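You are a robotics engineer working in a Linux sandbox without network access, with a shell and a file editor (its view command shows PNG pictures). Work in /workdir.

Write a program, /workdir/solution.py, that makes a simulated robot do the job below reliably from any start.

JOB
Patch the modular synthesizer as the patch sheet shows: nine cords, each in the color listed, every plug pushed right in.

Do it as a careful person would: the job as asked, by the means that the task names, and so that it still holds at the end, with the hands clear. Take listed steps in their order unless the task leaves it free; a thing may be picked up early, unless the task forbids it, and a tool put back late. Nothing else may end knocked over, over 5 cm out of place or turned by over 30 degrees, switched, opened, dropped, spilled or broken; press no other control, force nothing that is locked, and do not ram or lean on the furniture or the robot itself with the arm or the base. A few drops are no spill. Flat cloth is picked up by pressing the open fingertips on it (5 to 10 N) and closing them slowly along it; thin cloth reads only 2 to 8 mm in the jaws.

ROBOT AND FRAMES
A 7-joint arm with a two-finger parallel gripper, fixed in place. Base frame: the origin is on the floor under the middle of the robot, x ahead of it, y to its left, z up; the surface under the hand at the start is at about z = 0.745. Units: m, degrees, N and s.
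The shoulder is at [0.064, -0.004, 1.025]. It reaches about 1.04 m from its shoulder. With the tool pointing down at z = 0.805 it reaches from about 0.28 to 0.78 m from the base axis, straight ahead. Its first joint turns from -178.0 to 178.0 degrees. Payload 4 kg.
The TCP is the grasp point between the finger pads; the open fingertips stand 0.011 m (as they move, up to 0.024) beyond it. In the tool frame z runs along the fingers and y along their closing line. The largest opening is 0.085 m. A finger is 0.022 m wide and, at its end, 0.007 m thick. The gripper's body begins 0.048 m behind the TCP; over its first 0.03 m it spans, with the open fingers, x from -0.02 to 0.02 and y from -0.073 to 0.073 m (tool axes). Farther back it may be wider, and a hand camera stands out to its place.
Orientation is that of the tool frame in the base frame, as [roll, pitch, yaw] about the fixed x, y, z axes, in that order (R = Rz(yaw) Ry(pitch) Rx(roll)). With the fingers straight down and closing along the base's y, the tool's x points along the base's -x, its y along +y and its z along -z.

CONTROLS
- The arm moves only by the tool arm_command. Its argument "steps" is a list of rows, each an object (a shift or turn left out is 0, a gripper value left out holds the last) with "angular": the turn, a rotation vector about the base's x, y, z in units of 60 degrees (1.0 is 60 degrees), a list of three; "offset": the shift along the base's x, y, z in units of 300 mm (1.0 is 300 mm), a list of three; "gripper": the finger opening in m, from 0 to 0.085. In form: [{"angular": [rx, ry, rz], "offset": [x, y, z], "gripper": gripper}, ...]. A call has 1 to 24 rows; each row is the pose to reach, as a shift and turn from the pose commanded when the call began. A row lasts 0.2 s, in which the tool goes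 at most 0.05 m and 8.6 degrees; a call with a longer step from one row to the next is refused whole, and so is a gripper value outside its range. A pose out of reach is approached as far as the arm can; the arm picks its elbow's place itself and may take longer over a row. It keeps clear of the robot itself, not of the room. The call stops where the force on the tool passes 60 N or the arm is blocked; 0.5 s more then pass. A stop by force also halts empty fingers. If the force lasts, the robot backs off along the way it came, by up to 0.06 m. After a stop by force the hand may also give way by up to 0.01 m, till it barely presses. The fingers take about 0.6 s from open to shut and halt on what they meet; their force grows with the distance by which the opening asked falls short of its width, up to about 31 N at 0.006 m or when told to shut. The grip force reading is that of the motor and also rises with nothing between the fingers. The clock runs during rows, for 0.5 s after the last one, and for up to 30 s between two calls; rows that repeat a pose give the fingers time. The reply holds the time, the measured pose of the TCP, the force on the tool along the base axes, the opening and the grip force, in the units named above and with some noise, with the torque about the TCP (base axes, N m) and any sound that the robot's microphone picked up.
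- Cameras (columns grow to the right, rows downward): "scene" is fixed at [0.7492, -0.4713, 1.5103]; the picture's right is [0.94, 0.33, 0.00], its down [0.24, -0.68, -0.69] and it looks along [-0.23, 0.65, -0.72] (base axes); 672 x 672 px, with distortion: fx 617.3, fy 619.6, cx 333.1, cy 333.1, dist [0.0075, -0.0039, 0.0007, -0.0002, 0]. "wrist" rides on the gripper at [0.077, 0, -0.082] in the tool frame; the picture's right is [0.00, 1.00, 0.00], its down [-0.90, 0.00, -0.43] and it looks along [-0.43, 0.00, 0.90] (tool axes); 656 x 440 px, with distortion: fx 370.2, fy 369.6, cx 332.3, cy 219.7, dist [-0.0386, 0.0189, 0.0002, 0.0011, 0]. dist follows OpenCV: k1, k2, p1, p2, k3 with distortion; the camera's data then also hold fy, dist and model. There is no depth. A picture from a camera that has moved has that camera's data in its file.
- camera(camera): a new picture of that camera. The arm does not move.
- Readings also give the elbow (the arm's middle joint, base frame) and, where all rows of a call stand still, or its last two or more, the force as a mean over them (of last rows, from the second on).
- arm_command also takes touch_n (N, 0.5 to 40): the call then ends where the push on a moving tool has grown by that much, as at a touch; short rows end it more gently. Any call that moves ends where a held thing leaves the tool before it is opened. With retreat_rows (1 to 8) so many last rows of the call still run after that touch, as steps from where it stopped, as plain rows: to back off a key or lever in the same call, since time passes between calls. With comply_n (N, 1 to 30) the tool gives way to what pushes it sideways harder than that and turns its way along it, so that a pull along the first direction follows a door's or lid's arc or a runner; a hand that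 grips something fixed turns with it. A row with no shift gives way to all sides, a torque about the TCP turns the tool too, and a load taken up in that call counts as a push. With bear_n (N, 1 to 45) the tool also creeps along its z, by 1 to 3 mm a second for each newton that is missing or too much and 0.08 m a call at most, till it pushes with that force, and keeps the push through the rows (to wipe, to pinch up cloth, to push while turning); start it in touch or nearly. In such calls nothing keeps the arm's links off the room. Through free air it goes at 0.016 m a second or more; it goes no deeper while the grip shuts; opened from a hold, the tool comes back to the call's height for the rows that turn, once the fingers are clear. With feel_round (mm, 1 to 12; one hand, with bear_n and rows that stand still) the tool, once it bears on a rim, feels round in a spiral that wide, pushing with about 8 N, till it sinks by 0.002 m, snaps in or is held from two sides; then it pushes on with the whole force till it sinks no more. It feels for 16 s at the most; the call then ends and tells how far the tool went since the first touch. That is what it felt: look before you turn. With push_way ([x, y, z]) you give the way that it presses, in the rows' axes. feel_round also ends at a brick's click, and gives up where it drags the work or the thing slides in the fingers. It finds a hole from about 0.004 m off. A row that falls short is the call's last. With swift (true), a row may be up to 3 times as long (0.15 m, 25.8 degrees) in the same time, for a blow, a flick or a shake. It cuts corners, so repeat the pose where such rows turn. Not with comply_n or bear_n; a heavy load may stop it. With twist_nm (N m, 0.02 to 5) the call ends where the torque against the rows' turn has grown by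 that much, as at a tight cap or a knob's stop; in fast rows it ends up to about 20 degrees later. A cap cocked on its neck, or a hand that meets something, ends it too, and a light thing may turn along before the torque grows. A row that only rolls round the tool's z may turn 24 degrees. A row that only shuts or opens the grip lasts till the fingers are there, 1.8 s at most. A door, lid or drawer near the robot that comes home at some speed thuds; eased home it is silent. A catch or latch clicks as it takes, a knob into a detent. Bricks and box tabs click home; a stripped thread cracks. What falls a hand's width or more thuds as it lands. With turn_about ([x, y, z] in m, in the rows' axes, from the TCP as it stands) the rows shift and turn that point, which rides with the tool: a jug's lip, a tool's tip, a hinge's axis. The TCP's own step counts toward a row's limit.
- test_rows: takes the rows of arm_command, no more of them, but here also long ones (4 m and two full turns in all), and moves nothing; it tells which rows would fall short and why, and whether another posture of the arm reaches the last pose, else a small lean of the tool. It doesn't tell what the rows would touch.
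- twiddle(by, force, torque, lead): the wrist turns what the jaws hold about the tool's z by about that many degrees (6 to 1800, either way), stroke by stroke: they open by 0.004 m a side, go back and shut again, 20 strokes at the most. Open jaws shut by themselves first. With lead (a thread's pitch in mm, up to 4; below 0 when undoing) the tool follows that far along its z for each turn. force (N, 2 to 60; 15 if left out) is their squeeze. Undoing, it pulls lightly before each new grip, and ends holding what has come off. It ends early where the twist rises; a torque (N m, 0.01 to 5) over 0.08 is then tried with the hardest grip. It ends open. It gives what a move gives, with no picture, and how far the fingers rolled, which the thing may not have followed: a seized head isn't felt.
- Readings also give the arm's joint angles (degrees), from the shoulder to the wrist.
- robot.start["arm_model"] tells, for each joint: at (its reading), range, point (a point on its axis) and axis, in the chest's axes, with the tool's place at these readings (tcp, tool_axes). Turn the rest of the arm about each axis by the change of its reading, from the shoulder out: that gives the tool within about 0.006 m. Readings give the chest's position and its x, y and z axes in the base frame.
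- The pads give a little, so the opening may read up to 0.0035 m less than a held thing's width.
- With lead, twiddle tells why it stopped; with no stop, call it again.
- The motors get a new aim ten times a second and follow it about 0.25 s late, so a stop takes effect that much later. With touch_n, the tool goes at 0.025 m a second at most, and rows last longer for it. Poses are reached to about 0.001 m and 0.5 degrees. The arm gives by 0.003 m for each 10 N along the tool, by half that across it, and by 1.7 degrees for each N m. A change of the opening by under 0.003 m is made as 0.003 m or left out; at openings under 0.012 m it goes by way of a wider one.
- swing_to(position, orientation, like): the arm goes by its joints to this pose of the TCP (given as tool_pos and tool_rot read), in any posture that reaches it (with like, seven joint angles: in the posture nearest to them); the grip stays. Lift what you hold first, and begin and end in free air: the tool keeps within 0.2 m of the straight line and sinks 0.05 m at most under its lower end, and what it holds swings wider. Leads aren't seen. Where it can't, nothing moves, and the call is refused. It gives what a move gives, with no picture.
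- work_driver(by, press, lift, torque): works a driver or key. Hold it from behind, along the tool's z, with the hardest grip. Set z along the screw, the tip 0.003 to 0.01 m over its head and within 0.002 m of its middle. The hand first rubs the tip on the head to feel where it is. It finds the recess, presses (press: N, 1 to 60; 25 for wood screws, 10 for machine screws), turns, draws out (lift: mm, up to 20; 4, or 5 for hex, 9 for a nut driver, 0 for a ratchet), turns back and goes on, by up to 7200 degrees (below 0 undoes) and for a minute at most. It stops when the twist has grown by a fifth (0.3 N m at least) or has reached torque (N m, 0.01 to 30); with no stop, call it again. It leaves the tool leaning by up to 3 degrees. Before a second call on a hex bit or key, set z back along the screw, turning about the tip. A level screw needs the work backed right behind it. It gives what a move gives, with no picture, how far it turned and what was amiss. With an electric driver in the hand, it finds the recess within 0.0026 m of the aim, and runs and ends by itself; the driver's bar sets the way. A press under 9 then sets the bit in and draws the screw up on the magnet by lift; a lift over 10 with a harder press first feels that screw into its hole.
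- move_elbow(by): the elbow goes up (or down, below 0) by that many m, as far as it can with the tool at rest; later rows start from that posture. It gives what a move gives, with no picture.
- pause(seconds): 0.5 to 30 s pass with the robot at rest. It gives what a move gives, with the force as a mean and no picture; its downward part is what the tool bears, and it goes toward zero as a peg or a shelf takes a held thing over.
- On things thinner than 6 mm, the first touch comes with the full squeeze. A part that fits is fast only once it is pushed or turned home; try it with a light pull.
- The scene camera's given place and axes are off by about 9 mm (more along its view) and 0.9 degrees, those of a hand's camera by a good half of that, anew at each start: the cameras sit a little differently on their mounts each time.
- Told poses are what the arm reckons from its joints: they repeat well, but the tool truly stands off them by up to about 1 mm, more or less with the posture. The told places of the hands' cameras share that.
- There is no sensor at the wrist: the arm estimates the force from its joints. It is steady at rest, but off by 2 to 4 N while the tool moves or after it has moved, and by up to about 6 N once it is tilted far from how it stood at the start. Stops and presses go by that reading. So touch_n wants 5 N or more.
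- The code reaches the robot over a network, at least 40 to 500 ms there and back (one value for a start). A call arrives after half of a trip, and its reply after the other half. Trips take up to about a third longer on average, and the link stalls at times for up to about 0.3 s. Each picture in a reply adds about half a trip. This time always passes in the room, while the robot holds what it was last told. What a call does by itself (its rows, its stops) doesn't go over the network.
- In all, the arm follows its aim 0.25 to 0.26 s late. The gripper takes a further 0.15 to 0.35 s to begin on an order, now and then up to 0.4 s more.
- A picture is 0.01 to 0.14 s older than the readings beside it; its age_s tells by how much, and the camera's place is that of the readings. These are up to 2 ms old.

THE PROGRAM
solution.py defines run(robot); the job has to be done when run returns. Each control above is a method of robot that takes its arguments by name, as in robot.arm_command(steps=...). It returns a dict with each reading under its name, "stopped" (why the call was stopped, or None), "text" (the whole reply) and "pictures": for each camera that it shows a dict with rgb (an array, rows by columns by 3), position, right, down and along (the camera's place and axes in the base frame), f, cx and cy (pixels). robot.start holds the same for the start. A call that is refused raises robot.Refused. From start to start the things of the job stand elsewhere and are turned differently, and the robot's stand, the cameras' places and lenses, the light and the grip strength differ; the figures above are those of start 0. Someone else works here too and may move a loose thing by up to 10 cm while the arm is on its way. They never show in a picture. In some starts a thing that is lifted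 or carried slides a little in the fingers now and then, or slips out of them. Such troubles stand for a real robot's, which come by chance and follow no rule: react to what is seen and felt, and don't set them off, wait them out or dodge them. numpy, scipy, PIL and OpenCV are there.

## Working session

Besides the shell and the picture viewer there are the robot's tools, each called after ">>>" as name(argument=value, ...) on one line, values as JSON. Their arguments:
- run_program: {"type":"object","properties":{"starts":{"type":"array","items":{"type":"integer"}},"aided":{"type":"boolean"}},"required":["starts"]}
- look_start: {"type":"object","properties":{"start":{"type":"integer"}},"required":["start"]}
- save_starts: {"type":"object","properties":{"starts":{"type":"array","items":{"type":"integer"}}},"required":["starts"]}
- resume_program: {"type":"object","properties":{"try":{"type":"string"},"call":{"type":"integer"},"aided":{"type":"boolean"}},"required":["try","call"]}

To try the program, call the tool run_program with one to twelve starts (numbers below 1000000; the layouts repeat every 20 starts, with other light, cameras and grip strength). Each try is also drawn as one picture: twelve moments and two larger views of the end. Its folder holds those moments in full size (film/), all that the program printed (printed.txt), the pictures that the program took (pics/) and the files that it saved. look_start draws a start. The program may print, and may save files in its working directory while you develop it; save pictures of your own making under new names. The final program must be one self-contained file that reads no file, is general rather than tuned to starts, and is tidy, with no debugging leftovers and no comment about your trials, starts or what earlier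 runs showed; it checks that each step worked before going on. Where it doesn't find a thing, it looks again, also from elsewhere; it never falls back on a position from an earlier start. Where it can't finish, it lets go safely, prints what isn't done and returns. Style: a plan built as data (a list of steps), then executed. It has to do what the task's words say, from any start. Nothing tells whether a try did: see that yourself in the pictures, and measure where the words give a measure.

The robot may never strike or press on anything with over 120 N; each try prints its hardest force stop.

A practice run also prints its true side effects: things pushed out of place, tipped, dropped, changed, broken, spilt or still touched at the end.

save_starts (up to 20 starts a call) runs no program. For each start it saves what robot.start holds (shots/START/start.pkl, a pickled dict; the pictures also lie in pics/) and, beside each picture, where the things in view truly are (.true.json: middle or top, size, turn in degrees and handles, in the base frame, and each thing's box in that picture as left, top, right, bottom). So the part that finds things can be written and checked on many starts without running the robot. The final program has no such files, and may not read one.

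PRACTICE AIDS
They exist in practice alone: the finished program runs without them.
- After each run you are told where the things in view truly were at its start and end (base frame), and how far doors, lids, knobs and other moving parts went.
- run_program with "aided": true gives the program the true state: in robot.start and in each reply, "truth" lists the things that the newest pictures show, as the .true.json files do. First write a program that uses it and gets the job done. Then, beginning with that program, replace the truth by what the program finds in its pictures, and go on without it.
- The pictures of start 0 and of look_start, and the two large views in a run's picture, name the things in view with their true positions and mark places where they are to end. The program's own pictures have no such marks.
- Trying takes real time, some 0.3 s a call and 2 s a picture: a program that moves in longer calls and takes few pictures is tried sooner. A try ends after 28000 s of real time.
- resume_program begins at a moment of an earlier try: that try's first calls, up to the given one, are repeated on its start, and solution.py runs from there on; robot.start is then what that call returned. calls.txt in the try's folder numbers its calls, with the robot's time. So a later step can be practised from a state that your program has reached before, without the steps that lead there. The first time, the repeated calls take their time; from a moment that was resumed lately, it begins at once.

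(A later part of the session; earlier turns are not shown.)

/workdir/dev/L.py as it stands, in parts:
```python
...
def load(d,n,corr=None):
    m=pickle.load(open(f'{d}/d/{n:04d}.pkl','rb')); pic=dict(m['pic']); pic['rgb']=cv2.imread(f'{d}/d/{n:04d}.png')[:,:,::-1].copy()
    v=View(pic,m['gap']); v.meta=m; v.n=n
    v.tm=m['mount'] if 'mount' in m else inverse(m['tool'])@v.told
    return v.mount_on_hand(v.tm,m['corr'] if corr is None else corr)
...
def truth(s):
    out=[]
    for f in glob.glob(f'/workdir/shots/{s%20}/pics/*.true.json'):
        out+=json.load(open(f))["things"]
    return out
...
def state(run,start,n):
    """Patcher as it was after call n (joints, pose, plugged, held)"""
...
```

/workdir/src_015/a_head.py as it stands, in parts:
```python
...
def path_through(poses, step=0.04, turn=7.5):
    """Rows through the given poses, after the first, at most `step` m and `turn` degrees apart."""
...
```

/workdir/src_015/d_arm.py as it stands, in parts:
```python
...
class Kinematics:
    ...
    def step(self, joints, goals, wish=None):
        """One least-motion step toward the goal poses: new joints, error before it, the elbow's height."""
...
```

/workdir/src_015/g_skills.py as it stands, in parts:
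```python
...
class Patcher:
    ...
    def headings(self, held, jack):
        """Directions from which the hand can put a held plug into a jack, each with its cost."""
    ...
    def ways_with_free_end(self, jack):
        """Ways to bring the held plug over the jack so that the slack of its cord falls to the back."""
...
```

```bash
cd /workdir; cat dev/m.py; cat dev/L.py; cat dev/ed.py; cat dev/rep.sh dev/ctx.sh; ls runs | tail -12; grep -n -E "#(68[0-9]|69[0-9]|70[0-3]) " -A1 runs/015_start7/log.txt | cut -c1-220 | head -60
```

```text
import sys,cv2,numpy as np,glob,os
# m.py run start cols scale n1 n2 ...
d=glob.glob(f'/workdir/runs/{int(sys.argv[1]):03d}_start{sys.argv[2]}')[0]; cols,sc=int(sys.argv[3]),float(sys.argv[4]); ims=[]
crop=[int(k) for k in os.environ.get('CROP','0,0,672,672').split(',')]
wc=[int(k) for k in os.environ.get('WCROP','0,0,656,440').split(',')]; W,H=wc[2]-wc[0],wc[3]-wc[1]
names=sys.argv[5:] or [os.path.basename(f)[:4] for f in sorted(glob.glob(d+'/d/*.png'))]
if len(names)==1 and '-' in names[0]:
    a,b=map(int,names[0].split('-')); names=[os.path.basename(f)[:4] for f in sorted(glob.glob(d+'/d/*.png')) if a<=int(os.path.basename(f)[:4])<=b]
for n in names:
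    f=glob.glob(f'{d}/d/{int(n):04d}*.png')[0]; im=cv2.imread(f)
    if f.endswith('s.png'):
        im=im[crop[1]:crop[3],crop[0]:crop[2]]; k=min(W/im.shape[1],H/im.shape[0]); im=cv2.resize(im,None,fx=k,fy=k,interpolation=cv2.INTER_CUBIC)
        im=cv2.copyMakeBorder(im,0,H-im.shape[0],0,W-im.shape[1],0)
    else: im=im[wc[1]:wc[3],wc[0]:wc[2]]
    im=(255*(im/255.)**0.8).astype('uint8')
    im=cv2.resize(im,None,fx=sc,fy=sc,interpolation=cv2.INTER_AREA if sc<1 else cv2.INTER_CUBIC); cv2.putText(im,str(int(n)),(5,18),0,.6,(0,255,0),2); ims.append(im)
while len(ims)%cols: ims.append(ims[0]*0)
cv2.imwrite('/workdir/v/a.png',np.vstack([np.hstack(ims[i:i+cols]) for i in range(0,len(ims),cols)]))
import sys,glob,pickle,json,os,time
import numpy as np, cv2
src=''.join(open(f).read() for f in sorted(glob.glob('/workdir/src/*.py')))
exec(compile(src,'all','exec'),globals())
np.set_printoptions(precision=4,suppress=True,linewidth=200)
def log(*a): print(*[np.round(x, 4) if isinstance(x, (np.ndarray, float)) else x for x in a])
def rundir(r,s=None): return glob.glob(f'/workdir/runs/{int(r):03d}_start{"*" if s is None else s}')[0]
def load(d,n,corr=None):
    m=pickle.load(open(f'{d}/d/{n:04d}.pkl','rb')); pic=dict(m['pic']); pic['rgb']=cv2.imread(f'{d}/d/{n:04d}.png')[:,:,::-1].copy()
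    v=View(pic,m['gap']); v.meta=m; v.n=n
    v.tm=m['mount'] if 'mount' in m else inverse(m['tool'])@v.told
    return v.mount_on_hand(v.tm,m['corr'] if corr is None else corr)
def views(d,corr=None): return [load(d,int(os.path.basename(f)[:4]),corr) for f in sorted(glob.glob(f'{d}/d/*.pkl'))]
def tile(ims,cols,sc=1,out='/workdir/v/a.png'):
    ims=[cv2.resize(im,None,fx=sc,fy=sc,interpolation=cv2.INTER_AREA if sc<1 else cv2.INTER_CUBIC) if sc!=1 else im for im in ims]
    H=max(i.shape[0] for i in ims); W=max(i.shape[1] for i in ims)
    ims=[cv2.copyMakeBorder(i,0,H-i.shape[0],0,W-i.shape[1],0) for i in ims]
    while len(ims)%cols: ims.append(ims[0]*0)
    cv2.imwrite(out,np.vstack([np.hstack(ims[i:i+cols]) for i in range(0,len(ims),cols)]))
def bgr(v,g=0.8): return (255*(v.rgb[:,:,::-1]/255.)**g).astype('uint8').copy()
def ip(p,k=1): return tuple(int(round(float(x))) for x in np.clip((np.asarray(p)+0.5)*k-0.5,-5000,5000))
def draw_plug(im,v,p,k=1,col=(0,255,0),txt=True):
    a,b=v.project(p.at(np.array([-BARREL,PIN])))
    for q in v.project(outline(p.front,p.axis,v.place)): cv2.circle(im,ip(q,k),1 if k>1 else 0,col,-1)
    cv2.line(im,ip(a,k),ip(b,k),col,1); cv2.circle(im,ip(b,k),2,col,-1)
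    if txt: cv2.putText(im,'%.2f'%(p.misfit*1e3),ip(b+[3,0],k),0,.35,(255,255,255),1)
def truth(s):
    out=[]
    for f in glob.glob(f'/workdir/shots/{s%20}/pics/*.true.json'):
        out+=json.load(open(f))["things"]
    return out
def zoom(v,centre,half,k,plugs=(),colour=None,g=0.8):
    x,y=np.round(v.project(centre)).astype(int); hx,hy=half if isinstance(half,tuple) else (half,half); x=int(np.clip(x,hx,v.rgb.shape[1]-hx)); y=int(np.clip(y,hy,v.rgb.shape[0]-hy))
    im=cv2.resize(bgr(v,g)[y-hy:y+hy,x-hx:x+hx],None,fx=k,fy=k,interpolation=cv2.INTER_CUBIC); o=np.array([x-hx,y-hy])
    if colour:
        f=cv2.resize(v.field(colour)[y-hy:y+hy,x-hx:x+hx],None,fx=k,fy=k,interpolation=cv2.INTER_LINEAR)
        cs,_=cv2.findContours((f>0).astype('uint8'),cv2.RETR_LIST,cv2.CHAIN_APPROX_NONE); cv2.drawContours(im,cs,-1,(255,255,0),1)
    for p in plugs:
        for q in v.project(outline(p.front,p.axis,v.place)): cv2.circle(im,ip(q-o,k),2,(0,255,0),-1)
        cv2.circle(im,ip(v.project(p.at(PIN))-o,k),3,(0,255,255),1)
    cv2.putText(im,str(getattr(v,'n','')),(3,14),0,.5,(255,255,255),1)
    zoom.o=o
    return im
def show_map(M,cords=(),crop=None):
    im=np.where(M.seen[...,None],90,30)*np.ones(3); im=im.astype('uint8')
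    for c,col in zip(COLOURS,((0,220,220),(255,120,30),(40,40,255))): im[M.depth[c]>0]=col
    for k in cords:
        M.draw(im,k.path,(255,255,255) if k.other is not None else (255,0,255),1); M.draw(im,k.plug.at(np.array([-BARREL,PIN])),(0,255,0),1)
    im=im[::-1].copy()
    for k in cords:
        x,y=M.cells(k.plug.at(PIN)); cv2.putText(im,'%d'%k.covered,(int(x),im.shape[0]-int(y)),0,.4,(255,255,255),1)
    return im

import re
class FakeArm:
    def __init__(s,start): s.kinematics=Kinematics(pickle.load(open(f'/workdir/shots/{start%20}/start.pkl','rb')))
def state(run,start,n):
    """Patcher as it was after call n (joints, pose, plugged, held)"""
    d=rundir(run,start); text=open(d+'/log.txt').read(); i=re.search(rf'^    #{n} ',text,re.M).end(); j=text.index('\n',i); before=text[:j]
    nums=lambda s: np.array([float(x) for x in s.split()])
    p=Patcher.__new__(Patcher); p.arm=FakeArm(start); p.failed=[]; p.loose=[]; p.dropped=None
    p.room=Room(panel_pose(nums(re.findall(r'calibrated \[([^\]]*)\]',before)[-1])))
    col={j:c for c,*js in PATCH_SHEET for j in js}
    for k,jack in re.findall(r'^(RESULT|UNPLUG) (\w+: \w+)',before,re.M):
        if k=='RESULT': p.room.plugged[jack]=col[jack]
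        else: p.room.plugged.pop(jack,None)
    p.arm.joints=np.radians(nums(re.findall(r'F \[[^\]]*\] [\d.]+ \[([^\]]*)\]',before)[-1]))
    pl,tu,_,_=p.arm.kinematics.forward(p.arm.joints[None]); p.arm.aim=p.arm.pose=pose(pl[0],tu[0])
    h=re.findall(r'held \[([^\]]*)\] \[([^\]]*)\]',before)
    if h: p.held=Plug('red',nums(h[-1][0])*[1,0,1],unit(nums(h[-1][1])*[1,0,1]))
    p.pilot=Pilot(p.arm,p.room); p.d=d
    return p
import glob
def where(a):
    fs=[f for f in sorted(glob.glob('/workdir/src/*.py')) if a in open(f).read()]
    assert len(fs)==1,(a,fs); s=open(fs[0]).read(); assert s.count(a)==1,(a,s.count(a)); return fs[0],s
def sub(a,b):
    f,s=where(a); open(f,'w').write(s.replace(a,b))
def cut(a,z,b):
    """replace from marker a up to (not including) marker z; z=None: to the end of the file"""
    f,s=where(a); i=s.index(a); j=len(s) if z is None else s.index(z,i+1); open(f,'w').write(s[:i]+b+s[j:])
#!/bin/bash
# rep.sh run [pattern]
for d in /workdir/runs/$(printf %03d $1)_start*; do echo "== ${d##*_}"; grep -E "${2:-^(TROUBLE|RESULT|SEAT)}" $d/log.txt | tr -s ' ' | cut -c1-${W:-150}; tail -n 3 $d/printed.txt | grep -v "^done" | cut -c1-200; done
#!/bin/bash
# ctx.sh run start "trouble text" [nth] : the log of that attempt without the motion lines
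f=/workdir/runs/$(printf %03d $1)_start$2/log.txt
awk -v pat="$3" -v nth="${4:-1}" '/^STEP/{buf=""} {buf=buf $0 "\n"} /^TROUBLE/ && $0 ~ pat {n++; if(n==nth){printf "%s", buf; exit}}' $f | tr -s ' ' | grep -vE "${SKIP:-^ (#|push|panel moved)}" | cut -c1-${W:-220}
014_start0
014_start14
014_start3
014_start7
015_start0
015_start12
015_start14
015_start2
015_start3
015_start4
015_start5
015_start7
1018:    #680 rows9 t=891.0 w=1214 [0.3355, 0.2859, 0.9779] [ 0.1 -0.3  0.5] F [-1.0, 1.9, 2.4] 0.0163 [ 28   2 -20 125   5  28  -7]
1019:    #681 look [-0.2 -0.4  0.9] [ 0. -0. -0.]
1020:    #682 rows9 t=893.6 w=1216 [0.1691, 0.4457, 0.9769] [-0.3  0.2 -0.1] F [-1.0, 0.6, 0.8] 0.0163 [ 78  14 -12 111  32  41 -67]
1021:    #683 look [ 0.1 -0.  -0.3] [ 0.1 -0.1 -0. ]
1022:    #684 rows8 t=896.1 w=1218 [0.2857, 0.5847, 0.9765] [ 0.5  0.  -0.7] F [-4.0, 1.8, -0.3] 0.0163 [ 68  32 -12  82  28  48 -49]
1023:    #685 look [ 0.2  0.2 -0.4] [ 0.  -0.1 -0.1]
1024-survey [675, 677, 679, 681, 683, 685] [('r', 117, -130, True, 0), ('r', 138, -160, True, 0), ('y', 259, -156, True, 1), ('b', -335, 48, True, 0), ('y', 269, -123, True, 1), ('r', -338, -105, True, 0), ('r', -332, -1
--
1026:    #686 rows19 t=902.4 w=1223 [0.5328, 0.1075, 0.8465] [0.2 0.1 0.5] F [-1.7, 3.4, -1.0] 0.0163 [ 12  34  -3 100   6  41 -28]
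1027:    #687 look [ 0.7  0.2 -0.1] [-0.1  0.1  0. ]
1028:    #688 rows7 t=904.6 w=1224 [0.5543, 0.2358, 0.8461] [-0.4  0.5 -0.5] F [-1.8, 0.8, -1.3] 0.0163 [ 26  41  -1  86   6  49 -41]
1029:    #689 look [-0.7  0.2 -0.2] [-0.1  0.1  0. ]
1030-  free fit [687, 689] gaps [3.8 1.1 1.2] tilt -0.1 misfit 0.21 spread 37
1031:    #690 rows7 t=907.2 w=1226 [0.5791, 0.1638, 0.8055] [ 0.4 -0.6 -0.1] F [-1.0, 0.0, 0.5] 0.0163 [ 10  60  -7  56  -3  83 -24]
1032:    #691 look [ 0.8 -0.4 -0. ] [-0.  -0.5 -0.1]
1033-  free fit [687, 689, 691] gaps [3.  0.6 1.2] tilt -1.4 misfit 0.23 spread 37
--
1035:    #692 rows4 t=908.9 w=1228 [0.5781, 0.1648, 0.7713] [-0.3  0.5  0.8] F [-0.6, 0.4, 4.1] 0.0163 [ 10  64  -7  56  -3  80 -23]
1036:    #693 rows1 t=910.2 w=1229 [0.5783, 0.1639, 0.7714] [-0.1 -0.4  0.9] F [0.3, -1.2, 3.7] 0.0092 [ 10  64  -7  56  -3  80 -23]
1037:    #694 look [-0.1 -0.3  0.6] [-0.2  0.  -0.2]
1038-  held [-0.0121 -0.0003  0.0297] [-0.9272  0.0037  0.3745] 0.0092 30.6
1039:    #695 rows3 t=911.5 w=1231 [0.5774, 0.1646, 0.8107] [-0.9  0.7 -0.7] F [0.1, -1.0, -0.8] 0.0092 [ 10  60  -7  56  -3  84 -24]
1040-  paths 120 ok 45 best margin 22.4478
--
1043:    #696 rows24 t=917.3 w=1245 [0.6801, 0.1431, 1.0607] [-1.2  0.5  1.4] F [-1.5, 5.3, -3.5] 0.0092 [ -2  30 -32  74  31  56 106]
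1044:    #697 rows24 t=922.6 w=1253 [0.4518, 0.319, 1.1002] [-1.6  0.7 -0.2] F [-2.8, 2.5, 1.5] 0.0092 [ -1  12 -53  96  24  50 106]
1045:    #698 rows2 t=923.6 w=1254 [0.4518, 0.319, 1.1002] [-1.6  0.7 -0.2] F [-2.7, 2.4, 1.6] 0.0092 [ -1  12 -53  96  24  50 106]
1046:    #699 look [-1.3  0.1 -0.6] [-0.5 -0.3  0.2]
1047:    #700 scene
1048:    #701 rows14 t=927.3 w=1261 [0.5864, 0.2964, 0.9799] [ 0.2  0.2 -0.9] F [-2.0, 2.3, 1.2] 0.0092 [  1  31 -42  94  38  36 107]
1049:    #702 scene
1050:    #703 rows21 t=932.2 w=1271 [0.6566, 0.2738, 0.8608] [-0.2  1.8  0.2] F [-3.2, 3.5, 3.0] 0.0092 [-28  77 -64 115   1 -36  70]
1051-    #704 scene
```

```bash
cd /workdir; ls runs/015_start7/d | awk -F. '{print $1}' | uniq | awk '$1+0>=660 && $1+0<=712' | tr '\n' ' '; CROP=100,200,600,560 python dev/m.py 15 7 3 0.8 673 677 687 689 691 694 699 700 702
```

```text
0668 0670 0671s 0675 0677 0679 0681 0683 0685 0687 0689 0691 0694 0699 0700s 0702s 0704s 0706 0707s Traceback (most recent call last):
  File "/workdir/dev/m.py", line 10, in <module>
    f=glob.glob(f'{d}/d/{int(n):04d}*.png')[0]; im=cv2.imread(f)
      ~~~~~~~~~~~~~~~~~~~~~~~~~~~~~~~~~~~~~^^^
IndexError: list index out of range
```

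```bash
cd /workdir; CROP=60,200,620,575 python dev/m.py 15 7 3 0.8 671 677 687 689 691 694 699 700 702
```

```text
(no output)
```

View /workdir/v/a.png

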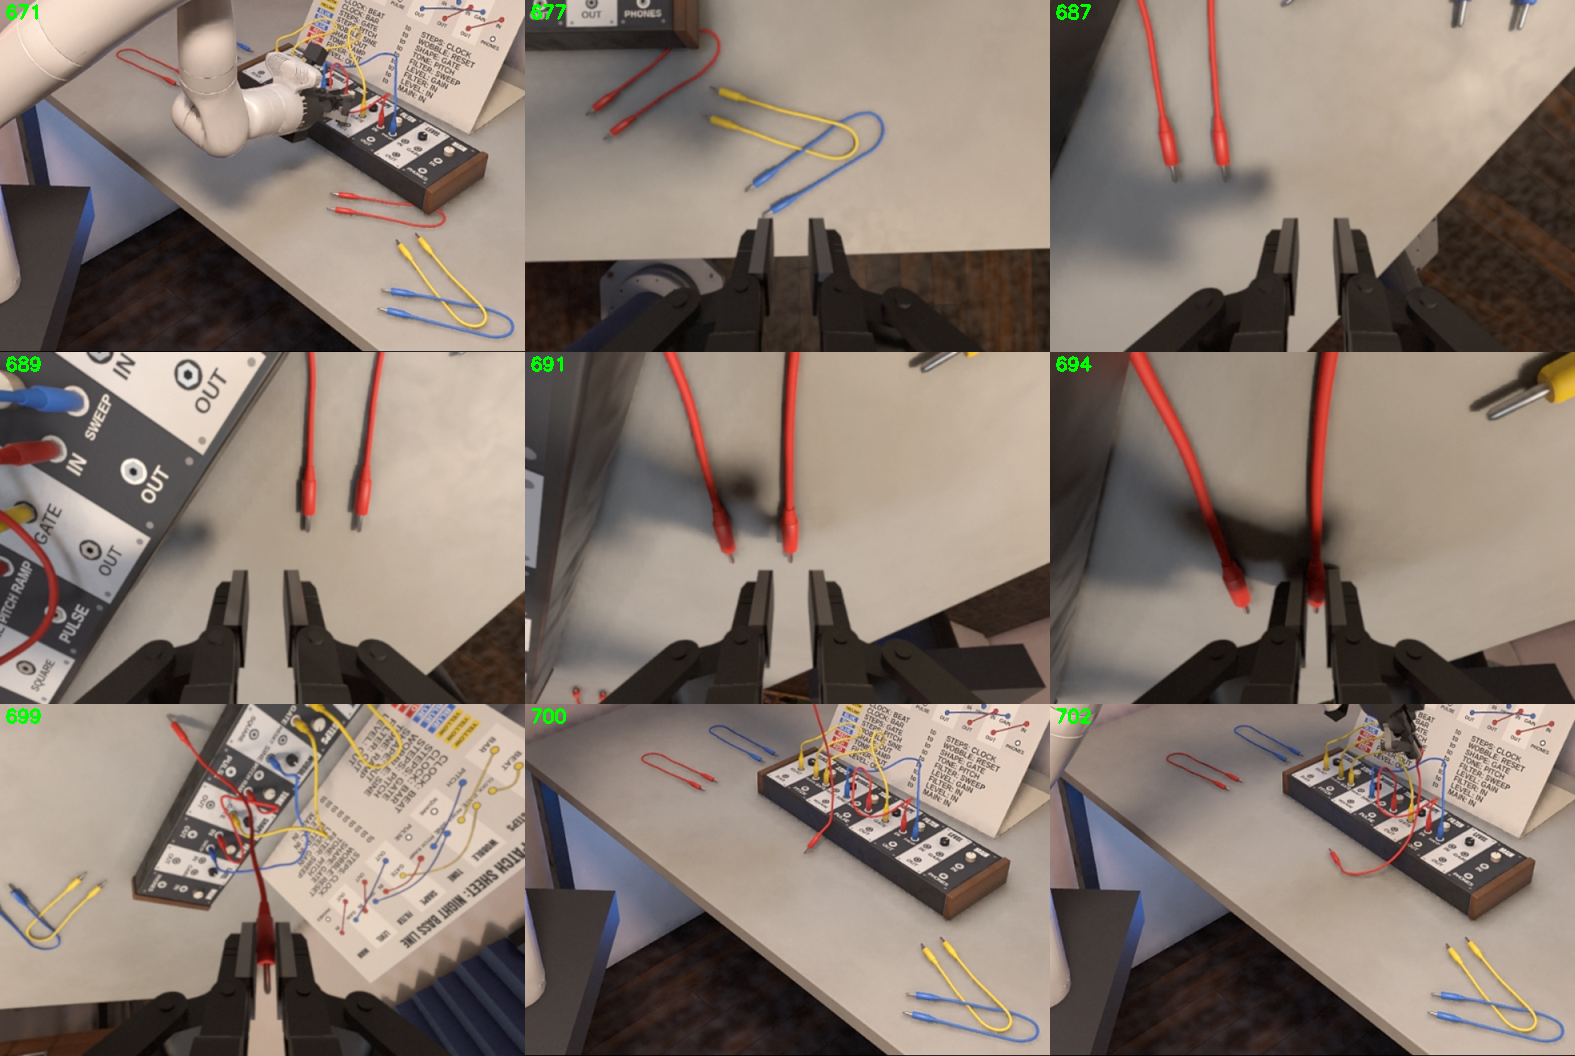

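```bash
cd /workdir; python - <<'E'
import cv2,numpy as np
a=cv2.imread('runs/015_start7/d/0002s.png'); b=cv2.imread('runs/015_start7/d/0671s.png'); c=cv2.imread('runs/015_start7/d/0700s.png')
f=lambda im: cv2.resize(im[330:480,390:590],None,fx=2.6,fy=2.6,interpolation=cv2.INTER_CUBIC)
cv2.imwrite('v/b.png',np.hstack([f(a),f(b),f(c)]))
E
ls runs/015_start0/d | awk -F. '{print $1}' | uniq | awk '$1+0>=1120 && $1+0<=1175' | tr '\n' ' '; dev/ctx.sh 15 0 "fingers did not" 1 | cut -c1-250; SKIP="zzz" dev/ctx.sh 15 0 "fingers did not" 1 | tail -8
```

```text
1120s 1122 1124 1126 1128 1130 1132 1134 1136 1138 1141s 1145 1147 1149 1151 1153 1155 1157 1159 1161 1164s 1171 1173 1175 STEP put a blue plug into STEPS: PITCH 0
survey [1122, 1124, 1126, 1128, 1130] [('y', -23, -140, False, 0), ('r', -296, -155, True, 0), ('b', 273, -178, True, 0), ('r', -299, -190, True, 0), ('b', 271, -165, True, 0)]
 choices [21.4, 28.4]
 free fit [1132, 1134] gaps [3.2 0.9 1.6] tilt -1.8 misfit 0.23 spread 40
 free fit [1132, 1134, 1136] gaps [ 1.6 -0. 2.1] tilt -5.2 misfit 0.21 spread 41
 take [ 262. -175. -46.] [-0.97 0.24 -0.09] misfit 0.21 near 0.08 76 1 [ 0. -0. 1.] 18.0
TROUBLE the fingers did not get the plug
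 #1136 look [-0.7 -0.5 0.1] [ 0. -0.1 0.1]
 free fit [1132, 1134, 1136] gaps [ 1.6 -0. 2.1] tilt -5.2 misfit 0.21 spread 41
 take [ 262. -175. -46.] [-0.97 0.24 -0.09] misfit 0.21 near 0.08 76 1 [ 0. -0. 1.] 18.0
 #1137 rows5 t=1667.6 w=2175 [0.7198, -0.0788, 0.7778] [2.7 0.5 7. ] F [-1.1, 1.8, 8.3] 0.0164 [-14 69 -12 40 4 77 -55]
 #1138 look [2.9 0.6 6.9] [ 0.1 -0.5 0. ]
 #1139 rows1 t=1668.9 w=2176 [0.7198, -0.0788, 0.7778] [2.9 0.6 6.9] F [-0.8, 2.0, 8.5] 0.0168 [-14 69 -12 40 4 77 -55]
 #1140 rows1 t=1669.8 w=2177 [0.7168, -0.0789, 0.8049] [-0.1 0.5 -1. ] F [0.8, 1.4, -1.7] 0.0164 [-14 67 -12 38 4 80 -55]
TROUBLE the fingers did not get the plug
```

View /workdir/v/b.png

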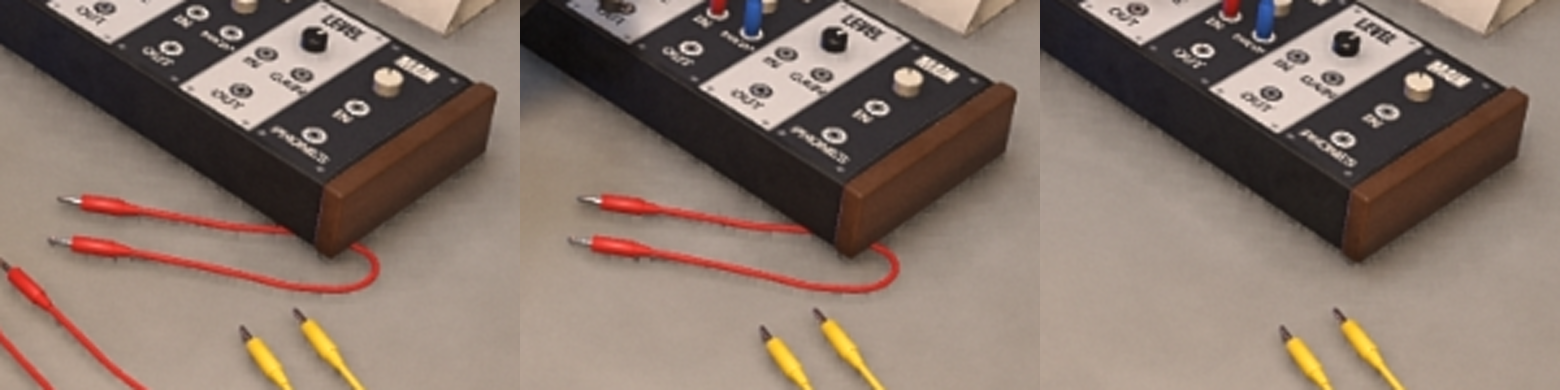

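```bash
cd /workdir/dev; python - <<'E'
from L import *
for s in range(20):
    t=[x for x in truth(s) if 'synth' in x['name'].lower()]
    print(s, {k:v for k,v in t[0].items() if k not in('box','name')} if t else None)
E
cd ..; python dev/m.py 15 0 3 0.8 1130 1132 1134 1136 1138 1141
```

```text
0 {'centre': [0.27, 0.367, 0.747], 'corners': [[0.255, 0.425, 0.747], [0.23, 0.414, 0.747], [0.286, 0.294, 0.75], [0.317, 0.31, 0.749]], 'top_z': 0.75}
1 {'centre': [0.235, 0.468, 0.748], 'corners': [[0.207, 0.52, 0.747], [0.185, 0.504, 0.747], [0.27, 0.402, 0.75], [0.297, 0.426, 0.75]], 'top_z': 0.75}
2 {'centre': [0.14, 0.385, 0.748], 'corners': [[0.213, 0.37, 0.75], [0.094, 0.422, 0.747], [0.08, 0.398, 0.747], [0.198, 0.337, 0.75]], 'top_z': 0.75}
3 {'centre': [0.391, -0.208, 0.747], 'corners': [[0.449, -0.199, 0.747], [0.441, -0.172, 0.747], [0.317, -0.218, 0.75], [0.33, -0.252, 0.749]], 'top_z': 0.75}
4 {'centre': [0.218, 0.408, 0.747], 'corners': [[0.293, 0.406, 0.75], [0.167, 0.437, 0.747], [0.157, 0.411, 0.747], [0.283, 0.371, 0.749]], 'top_z': 0.75}
5 {'centre': [0.17, 0.442, 0.748], 'corners': [[0.24, 0.414, 0.75], [0.13, 0.485, 0.747], [0.113, 0.464, 0.747], [0.219, 0.385, 0.75]], 'top_z': 0.75}
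6 {'centre': [0.186, 0.324, 0.748], 'corners': [[0.252, 0.287, 0.75], [0.153, 0.373, 0.747], [0.133, 0.354, 0.747], [0.227, 0.261, 0.75]], 'top_z': 0.75}
7 {'centre': [0.163, 0.472, 0.748], 'corners': [[0.23, 0.439, 0.75], [0.127, 0.519, 0.747], [0.107, 0.499, 0.747], [0.207, 0.412, 0.75]], 'top_z': 0.75}
8 {'centre': [0.266, 0.522, 0.748], 'corners': [[0.237, 0.573, 0.747], [0.215, 0.557, 0.747], [0.3, 0.455, 0.75], [0.327, 0.479, 0.75]], 'top_z': 0.75}
9 {'centre': [0.224, 0.257, 0.749], 'corners': [[0.299, 0.237, 0.75], [0.184, 0.3, 0.747], [0.166, 0.279, 0.748], [0.271, 0.198, 0.751]], 'top_z': 0.751}
10 {'centre': [0.19, 0.509, 0.748], 'corners': [[0.176, 0.566, 0.747], [0.15, 0.556, 0.747], [0.207, 0.436, 0.75], [0.239, 0.452, 0.75]], 'top_z': 0.75}
11 {'centre': [0.15, 0.423, 0.748], 'corners': [[0.126, 0.477, 0.747], [0.102, 0.463, 0.747], [0.181, 0.356, 0.75], [0.209, 0.376, 0.75]], 'top_z': 0.75}
12 {'centre': [0.167, 0.406, 0.748], 'corners': [[0.242, 0.399, 0.75], [0.117, 0.437, 0.747], [0.106, 0.412, 0.747], [0.23, 0.365, 0.75]], 'top_z': 0.75}
13 {'centre': [0.467, 0.238, 0.748], 'corners': [[0.484, 0.294, 0.747], [0.456, 0.297, 0.747], [0.445, 0.174, 0.751], [0.473, 0.166, 0.75]], 'top_z': 0.751}
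14 {'centre': [0.102, 0.541, 0.749], 'corners': [[0.086, 0.598, 0.747], [0.06, 0.587, 0.747], [0.122, 0.47, 0.751], [0.155, 0.487, 0.751]], 'top_z': 0.751}
15 {'centre': [0.287, 0.459, 0.748], 'corners': [[0.271, 0.515, 0.747], [0.246, 0.505, 0.747], [0.305, 0.386, 0.75], [0.337, 0.403, 0.75]], 'top_z': 0.75}
16 {'centre': [0.19, 0.455, 0.747], 'corners': [[0.253, 0.415, 0.749], [0.159, 0.506, 0.747], [0.138, 0.488, 0.747], [0.227, 0.39, 0.75]], 'top_z': 0.75}
17 {'centre': [0.207, 0.629, 0.748], 'corners': [[0.179, 0.681, 0.747], [0.156, 0.664, 0.747], [0.242, 0.563, 0.75], [0.269, 0.586, 0.75]], 'top_z': 0.75}
18 {'centre': [0.173, 0.454, 0.747], 'corners': [[0.241, 0.421, 0.749], [0.137, 0.5, 0.747], [0.118, 0.481, 0.747], [0.218, 0.393, 0.749]], 'top_z': 0.749}
19 {'centre': [0.23, 0.335, 0.748], 'corners': [[0.294, 0.296, 0.75], [0.199, 0.386, 0.747], [0.178, 0.368, 0.747], [0.268, 0.271, 0.75]], 'top_z': 0.75}
```

View /workdir/v/a.png

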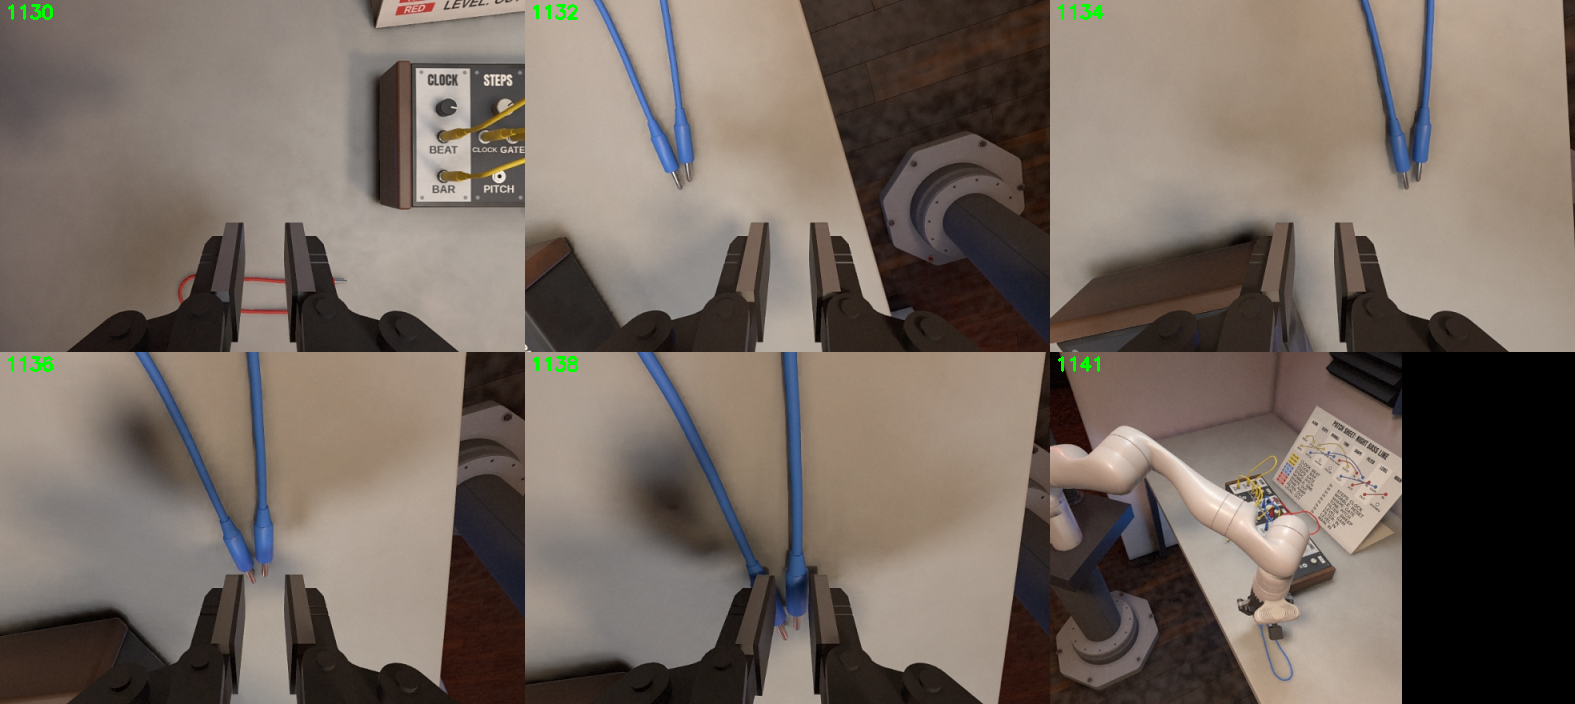

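```bash
cd /workdir; for d in runs/015_start*; do echo "== ${d##*_} w=$(grep -o 'w=[0-9]*' $d/log.txt | tail -1)"; awk '/^STEP/{s=$0} /^TROUBLE/{print s " :: " $0}' $d/log.txt | sed 's/STEP put a //; s/ plug into//; s/ [0-9] :: TROUBLE/ ::/' | uniq -c | head -14; done
```

```text
== start0 w=w=3442
      1 red FILTER: IN :: the cord had to be laid anew
      1 red FILTER: OUT :: the free end had to be laid out anew
      1 yellow CLOCK: BAR :: the cord had to be laid nearer first
      7 yellow WOBBLE: RESET :: the free end had to be laid out anew
      7 blue STEPS: PITCH :: the fingers did not get the plug
      1 blue TONE: PITCH :: the fingers did not get the plug
      7 yellow WOBBLE: RESET :: the arm finds no way to its goal
      1 blue STEPS: PITCH :: the cord had to be laid anew
      1 STEP check the plugs :: no plug is seen in WOBBLE: SINE
== start12 w=w=2784
      1 yellow CLOCK: BAR :: the cord had to be laid nearer first
      2 yellow CLOCK: BAR :: the plug is not to be made out where it was
      1 yellow CLOCK: BAR :: the cord had to be laid nearer first
      4 yellow WOBBLE: RESET :: the free end had to be laid out anew
      1 blue SHAPE: OUT :: the arm finds no way to its goal
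      7 blue TONE: PITCH :: the free end had to be laid out anew
      7 blue TONE: PITCH :: the arm finds no way to its goal
== start14 w=w=2573
      1 yellow CLOCK: BEAT :: the arm could not carry the plug all the way
      1 yellow STEPS: CLOCK :: the pin does not find the jack
      1 blue FILTER: SWEEP :: the free end had to be laid out anew
      1 yellow CLOCK: BAR :: the arm finds no way to its goal
      1 yellow CLOCK: BAR :: the plug is not to be made out where it was
== start2 w=w=3009
      1 yellow CLOCK: BAR :: the cord had to be laid nearer first
      7 red LEVEL: OUT :: the plug is not to be made out where it was
      6 red MAIN: IN :: the plug is not to be made out where it was
      1 red LEVEL: OUT :: the free end had to be laid out anew
== start3 w=w=2579
      1 yellow STEPS: CLOCK :: the arm finds no way to its goal
== start4 w=w=3517
      1 STEP find the synthesizer :: the pictures of the panel and the fingers do not agree
      1 yellow CLOCK: BAR :: the cord had to be laid nearer first
      1 blue LEVEL: GAIN :: the plug cannot be gripped
      1 blue LEVEL: GAIN :: the cord had to be laid anew
      7 blue STEPS: PITCH :: no blue cord can be taken
      7 blue TONE: PITCH :: no blue cord can be taken
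      1 red LEVEL: OUT :: the pin does not find the jack
      7 blue STEPS: PITCH :: no blue cord can be taken
      7 blue TONE: PITCH :: no blue cord can be taken
== start5 w=w=3404
      1 yellow STEPS: CLOCK :: the fingers did not get the plug
      1 yellow STEPS: GATE :: the plug is not to be made out where it was
      3 yellow WOBBLE: RESET :: the plug is not to be made out where it was
      1 yellow WOBBLE: RESET :: the cord had to be laid anew
      3 yellow WOBBLE: RESET :: the free end had to be laid out anew
      1 blue TONE: PITCH :: the free end had to be laid out anew
== start7 w=w=5256
      1 yellow STEPS: CLOCK :: there is no place to put the plug down
      1 yellow STEPS: CLOCK :: the cord had to be laid anew
      3 red LEVEL: IN :: the panel is not where it was
      2 red FILTER: OUT :: the panel is not where it was
      1 red FILTER: OUT :: the free end had to be laid out anew
      4 red FILTER: OUT :: the panel is not where it was
      1 blue LEVEL: GAIN :: the panel is not where it was
      1 blue STEPS: PITCH :: the cord had to be laid nearer first
      3 red LEVEL: OUT :: the plug is not to be made out where it was
      1 red LEVEL: OUT :: the cord had to be laid nearer first
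      3 red LEVEL: OUT :: the panel is not where it was
      1 red MAIN: IN :: the panel is not where it was
      2 red MAIN: IN :: the fingers did not get the plug
      2 red MAIN: IN :: the panel is not where it was
```

```bash
cd /workdir; SKIP="^ (push|panel moved)" dev/ctx.sh 15 0 "laid out anew" 2 | tail -22 | cut -c1-200; echo; SKIP="^ (push|panel moved)" dev/ctx.sh 15 12 "laid nearer" 1 | tail -22| cut -c1-200; grep -h "paths" runs/015_start*/log.txt | awk '{print ($4==0)?"zero":"ok", $2}' | sort | uniq -c
```

```text
 #844 rows8 t=1257.7 w=1681 [0.5891, 0.1632, 0.855] [-0.6 -0.5 -0.3] F [0.9, 0.4, -1.5] 0.016 [ 28 37 24 97 -36 39 89]
 #845 look [-0.1 -0.5 -0.3] [-0.3 -0.1 0. ]
 #846 rows7 t=1260.2 w=1683 [0.4824, 0.2147, 0.8612] [ 0. -0.5 0.4] F [1.2, 0.9, -0.2] 0.016 [ 44 34 30 102 -28 48 71]
 #847 look [ 0.2 -0.1 0.4] [-0.1 -0.1 0.2]
 free fit [845, 847] gaps [-0.1 5.3 21.1] tilt -41.0 misfit 0.21 spread 48
 #848 rows6 t=1263.2 w=1685 [0.5437, 0.1916, 0.8112] [0.5 0.3 0.2] F [1.2, 1.0, -0.1] 0.016 [ 23 40 16 103 -47 38 97]
 #849 look [-0.1 -0.1 0.2] [ 0.2 0.1 -0. ]
 free fit [845, 847, 849] gaps [-0.1 5.3 21.2] tilt -41.2 misfit 0.21 spread 48
 take [ -49. -115. -41.] [ 0.37 -0.65 -0.66] misfit 0.21 near 0.18 68 1 [-0.21 -0.62 0.76] 0.0
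 #850 rows4 t=1265.3 w=1687 [0.551, 0.2133, 0.7843] [-0.1 -0. -0.3] F [0.5, 1.1, 1.7] 0.016 [ 24 44 14 101 -48 35 97]
 #851 rows1 t=1266.6 w=1688 [0.551, 0.2132, 0.7845] [-0.1 -0.1 -0.1] F [0.8, 1.1, 2.0] 0.0092 [ 24 44 14 101 -48 35 97]
 #852 look [ 0.2 -0.1 -0.4] [-0. 0.2 -0. ]
 held [-0.0129 -0.0001 0.0268] [-0.9264 0.0024 0.3764] 0.0092 30.5
 #853 rows3 t=1268.4 w=1692 [0.5462, 0.1999, 0.8217] [-0.3 -0.1 -0.3] F [1.1, 1.4, 0.3] 0.0092 [ 24 39 18 102 -46 40 95]
 paths 24 ok 0 best margin -1.0
 paths 36 ok 18 best margin 65.9702
 path 0 0.4 61.478
 #854 rows9 t=1271.2 w=1698 [0.549, 0.1709, 0.7875] [-0.2 0.3 0.1] F [0.5, 1.0, 0.6] 0.0092 [ 51 54 37 85 -10 53 80]
 #855 rows2 t=1272.4 w=1700 [0.5492, 0.1708, 0.772] [-0. 0.2 -0.4] F [0.7, 1.3, 2.4] 0.0092 [ 51 56 36 85 -10 52 80]
 #856 rows1 t=1273.7 w=1702 [0.5492, 0.171, 0.7724] [-0. 0.4 0. ] F [0.8, 1.4, 2.5] 0.0164 [ 51 56 36 85 -10 52 80]
 #857 rows3 t=1275.0 w=1704 [0.5489, 0.1708, 0.8219] [-0.3 0.2 -0.5] F [1.1, 0.8, 0.4] 0.016 [52 51 38 84 -9 57 80]
TROUBLE the free end had to be laid out anew

 choices [13.2, 13.2]
 #602 rows23 t=813.6 w=1117 [0.7595, 0.0311, 0.847] [-0.9 -0.5 -0.2] F [1.9, 1.6, 2.0] 0.0159 [ 6 61 8 42 -4 72 -30]
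 #603 look [-0.1 -0. -0.1] [ 0.2 0. -0. ]
 #604 rows7 t=815.9 w=1119 [0.8026, 0.1456, 0.8419] [0.7 0.4 1.3] F [-1.1, 2.6, -0.8] 0.0159 [ 17 62 10 44 -4 59 -42]
 #605 look [ 0.2 -0.5 0.5] [ 0. -0.2 -0.1]
 free fit [603, 605] gaps [4.7 1.9 1.8] tilt 0.2 misfit 0.25 spread 31
 #606 rows6 t=818.3 w=1121 [0.8104, 0.0777, 0.806] [-0.5 -0.7 -0.6] F [-0.6, 2.7, 1.6] 0.0159 [ 16 64 14 48 0 53 -39]
 #607 look [-0.5 0. -0.3] [ 0.1 0.3 -0.2]
 free fit [603, 605, 607] gaps [4.6 1.9 1.9] tilt -0.1 misfit 0.24 spread 31
 take [322. -10. -46.] [-0.95 -0.31 -0. ] misfit 0.34 near 0.26 110 1 [-0. 0. 1.] 9.0
 #608 rows4 t=820.1 w=1123 [0.811, 0.0778, 0.7717] [0.1 0.1 0.4] F [0.0, 2.8, 1.9] 0.0159 [ 16 66 14 50 0 49 -40]
 #609 rows1 t=821.3 w=1123 [0.8109, 0.0779, 0.7718] [-0. 0.2 0.5] F [0.5, 2.7, 1.0] 0.0093 [ 16 66 14 50 0 49 -40]
 #610 look [-0.1 0.5 0.7] [-0.3 -0.3 -0. ]
 held [-0.0171 0.0004 0.0182] [-9.375e-01 8.000e-04 -3.479e-01] 0.0093 41.2
 #611 rows3 t=822.7 w=1125 [0.8107, 0.0774, 0.8107] [-0.2 -0.5 -1.1] F [-0.8, 0.8, 1.4] 0.0093 [ 16 63 14 48 0 53 -40]
 paths 36 ok 18 best margin 36.4233
 path 0 0.4 36.4233
 #612 rows15 t=826.4 w=1132 [0.5627, 0.1154, 0.7865] [ 0.1 0.1 -0.8] F [-0.3, 1.9, -0.1] 0.0093 [ 42 45 27 102 0 28 -68]
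 #613 rows2 t=827.4 w=1134 [0.5629, 0.115, 0.7715] [ 0.3 -0.3 -0.8] F [-0.6, 2.1, -0.1] 0.0093 [ 41 47 27 103 -1 26 -69]
 #614 rows1 t=828.6 w=1135 [0.5628, 0.1149, 0.7715] [ 0.2 -0.4 -0.8] F [-0.7, 2.2, 0.0] 0.0159 [ 41 47 27 103 -1 26 -69]
 #615 rows3 t=829.8 w=1136 [0.5627, 0.1144, 0.8221] [ 0.1 -0.9 -0.2] F [0.1, 1.9, 1.1] 0.0159 [ 42 41 28 101 1 33 -68]
TROUBLE the cord had to be laid nearer first
     19 ok 120
     74 ok 168
     11 ok 24
      7 ok 32
     36 ok 36
     16 ok 40
     38 ok 56
      2 ok 72
     18 zero 168
     21 zero 24
```

```bash
cd /workdir; grep -h -iE "refused|out of reach|would meet|blocked|short" runs/015_start*/log.txt | sed 's/.*\] //' | sed 's/[0-9.-]\+/N/g' | sort | uniq -c | sort -rn | cut -c1-330 | head -20; python - <<'E'
import pickle
s=pickle.load(open('/workdir/shots/0/start.pkl','rb')); print(s['arm_model']); print(s['text'][-900:])
E
```

```text
     19 swing refused it found no way there; nothing moved
     18 out of reach, approached as far as the arm can: row N (row N: joint N at its end (N is at the shoulder); short by N m and N degrees)
      8 out of reach, approached as far as the arm can: row N (row N: joint N, N at its end (N is at the shoulder); short by N m and N degrees)
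      1 out of reach, approached as far as the arm can: row N (row N: the arm would meet the robot's body; short by N m and N degrees)
{'at': [46.65, 14.7, -2.67, 82.44, 0.68, 82.88, 130.68], 'range': [[-175.0, 175.0], [-126.0, 126.0], [-175.0, 175.0], [2.0, 145.0], [-175.0, 175.0], [-117.0, 117.0], [-175.0, 175.0]], 'point': [[0.06, 0.0, -0.1284], [0.0639, -0.0037, 0.0], [0.1052, 0.0307, 0.2035], [0.137, 0.0737, 0.4071], [0.267, 0.2347, 0.3813], [0.3354, 0.3145, 0.3682], [0.3353, 0.3146, 0.2007]], 'axis': [[0.0, 0.0, 1.0], [-0.7271, 0.6865, 0.0], [-0.1742, -0.1845, -0.9673], [-0.7572, 0.6531, 0.0118], [-0.6469, -0.7524, 0.124], [-0.7582, 0.652, 0.0], [0.0, -0.0001, 1.0]], 'slides': [False, False, False, False, False, False, False], 'tcp': [0.3353, 0.3146, 0.0587], 'tool_axes': [[-1.0, 0.0001, 0.0], [0.0001, 1.0, 0.0001], [0.0, 0.0001, -1.0]]}
time: 0.0
tool_pos: [0.3352, 0.3147, 1.0835]
tool_rot: [-180.0, 0.0, 180.0]
wrist_force: [0.0, 0.0, 0.0]
ft_torque: [0.0, 0.0, 0.0]
finger_gap: 0.0852
gripper_force: 0.0
joint angles: [46.6, 14.7, -2.7, 82.4, 0.7, 82.9, 130.7]
elbow: [0.1369, 0.0739, 1.4319]
chest position: [0.0002, 0.0, 1.0247]
chest axes: [[1.0, 0.0004, 0.0], [-0.0004, 1.0, 0.0], [0.0, 0.0, 1.0]]
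```

```bash
cd /workdir/dev; cat > t30.py <<'E'
from L import *
p=state(15,0,853); K=p.arm.kinematics
p.room.plugged.setdefault('CLOCK: BAR','yellow')
ch=p.ways_with_free_end('WOBBLE: RESET')
print([(round(c,1)) for c,_ in p.headings(p.held,'WOBBLE: RESET')], np.degrees(p.arm.joints))
def trace(q,path,it=12):
    out=[]
    for g in path:
        q0=q
        for k in range(it):
            q,e,h=K.step(q,g[None])
            if e[0]<3e-4: break
        out.append((np.degrees(q[0]).round().astype(int),k,round(float(e[0])*1e3,1),round(float(np.degrees(np.abs(q-q0).max())))))
    return out
for i in (0,1):
    path=path_through([p.arm.aim]+[t for leg in ch[i][1] for t in leg])
    print('path',i,len(path))
    for o in trace(p.arm.joints[None],path)[::2]: print('  ',*o)
E
python t30.py
```

```text
[np.float64(2.0), np.float64(3.0), np.float64(3.0)] [ 24.  39.  18. 102. -46.  40.  95.]
path 0 19
   [ 26  36  20 101 -43  44  91] 2 0.0 4
   [ 28  31  24  97 -38  52  85] 2 0.0 4
   [ 37  33  29  89 -36  54  63] 2 0.0 11
   [ 45  37  34  77 -33  59  42] 2 0.0 10
   [ 48  39  35  77 -36  53  36] 2 0.0 9
   [ 44  40  28  89 -45  35  48] 2 0.1 9
   [  8  39 -26 105 -76  -4  95] 4 0.0 43
   [-16  60 -62 118 -30 -38  74] 3 0.0 17
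   [-21  77 -64 126  -4 -56  70] 2 0.1 13
   [-20  84 -61 124   2 -58  71] 2 0.0 3
path 1 62
   [ 26  36  20 101 -43  44  91] 2 0.0 4
   [ 28  31  24  97 -38  52  85] 2 0.0 4
   [ 25  33  21  91 -35  59  95] 2 0.0 5
   [ 22  36  18  84 -32  65 105] 2 0.0 5
   [ 20  40  15  77 -29  72 114] 2 0.0 4
   [ 20  43  12  69 -26  79 122] 2 0.0 4
   [ 20  46  10  61 -22  85 131] 2 0.0 4
   [ 20  50   8  53 -18  92 140] 2 0.0 5
   [ 21  53   6  45 -14  98 149] 2 0.0 5
   [ 23  57   4  38 -10 103 160] 2 0.0 5
   [ 25  59   3  32  -6 107 171] 2 0.0 6
   [ 27  61   3  27  -1 110 182] 2 0.0 6
   [ 29  62   2  26   3 111 194] 2 0.0 6
   [ 32  61   2  27   7 109 206] 2 0.0 6
   [ 33  59   1  31  10 105 218] 2 0.0 6
   [ 35  56   0  36  14 100 229] 2 0.0 5
   [ 36  53  -2  42  17  94 240] 2 0.0 5
   [ 36  50  -4  48  20  88 250] 2 0.0 5
   [ 35  47  -7  54  23  82 261] 2 0.0 5
   [ 34  44 -10  60  26  76 272] 2 0.0 6
   [ 31  41 -13  64  27  70 283] 2 0.0 6
   [ 28  40 -17  68  28  66 296] 2 0.0 6
   [ 23  39 -22  70  29  62 309] 2 0.0 7
   [ 19  39 -27  71  28  59 324] 2 0.0 7
   [ 14  40 -33  70  28  59 339] 2 0.0 8
   [ 10  42 -39  68  27  60 355] 2 0.0 8
   [  8  42 -37  81  31  41 350] 2 0.0 10
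   [  8  40 -29  96  37  16 342] 2 0.2 15
   [ 23  37  -1 113  37 -20 337] 2 0.2 19
   [ 28  44   9 124  26 -53 348] 2 0.2 16
   [ 27  54   9 127  22 -71 353] 2 0.0 4
```

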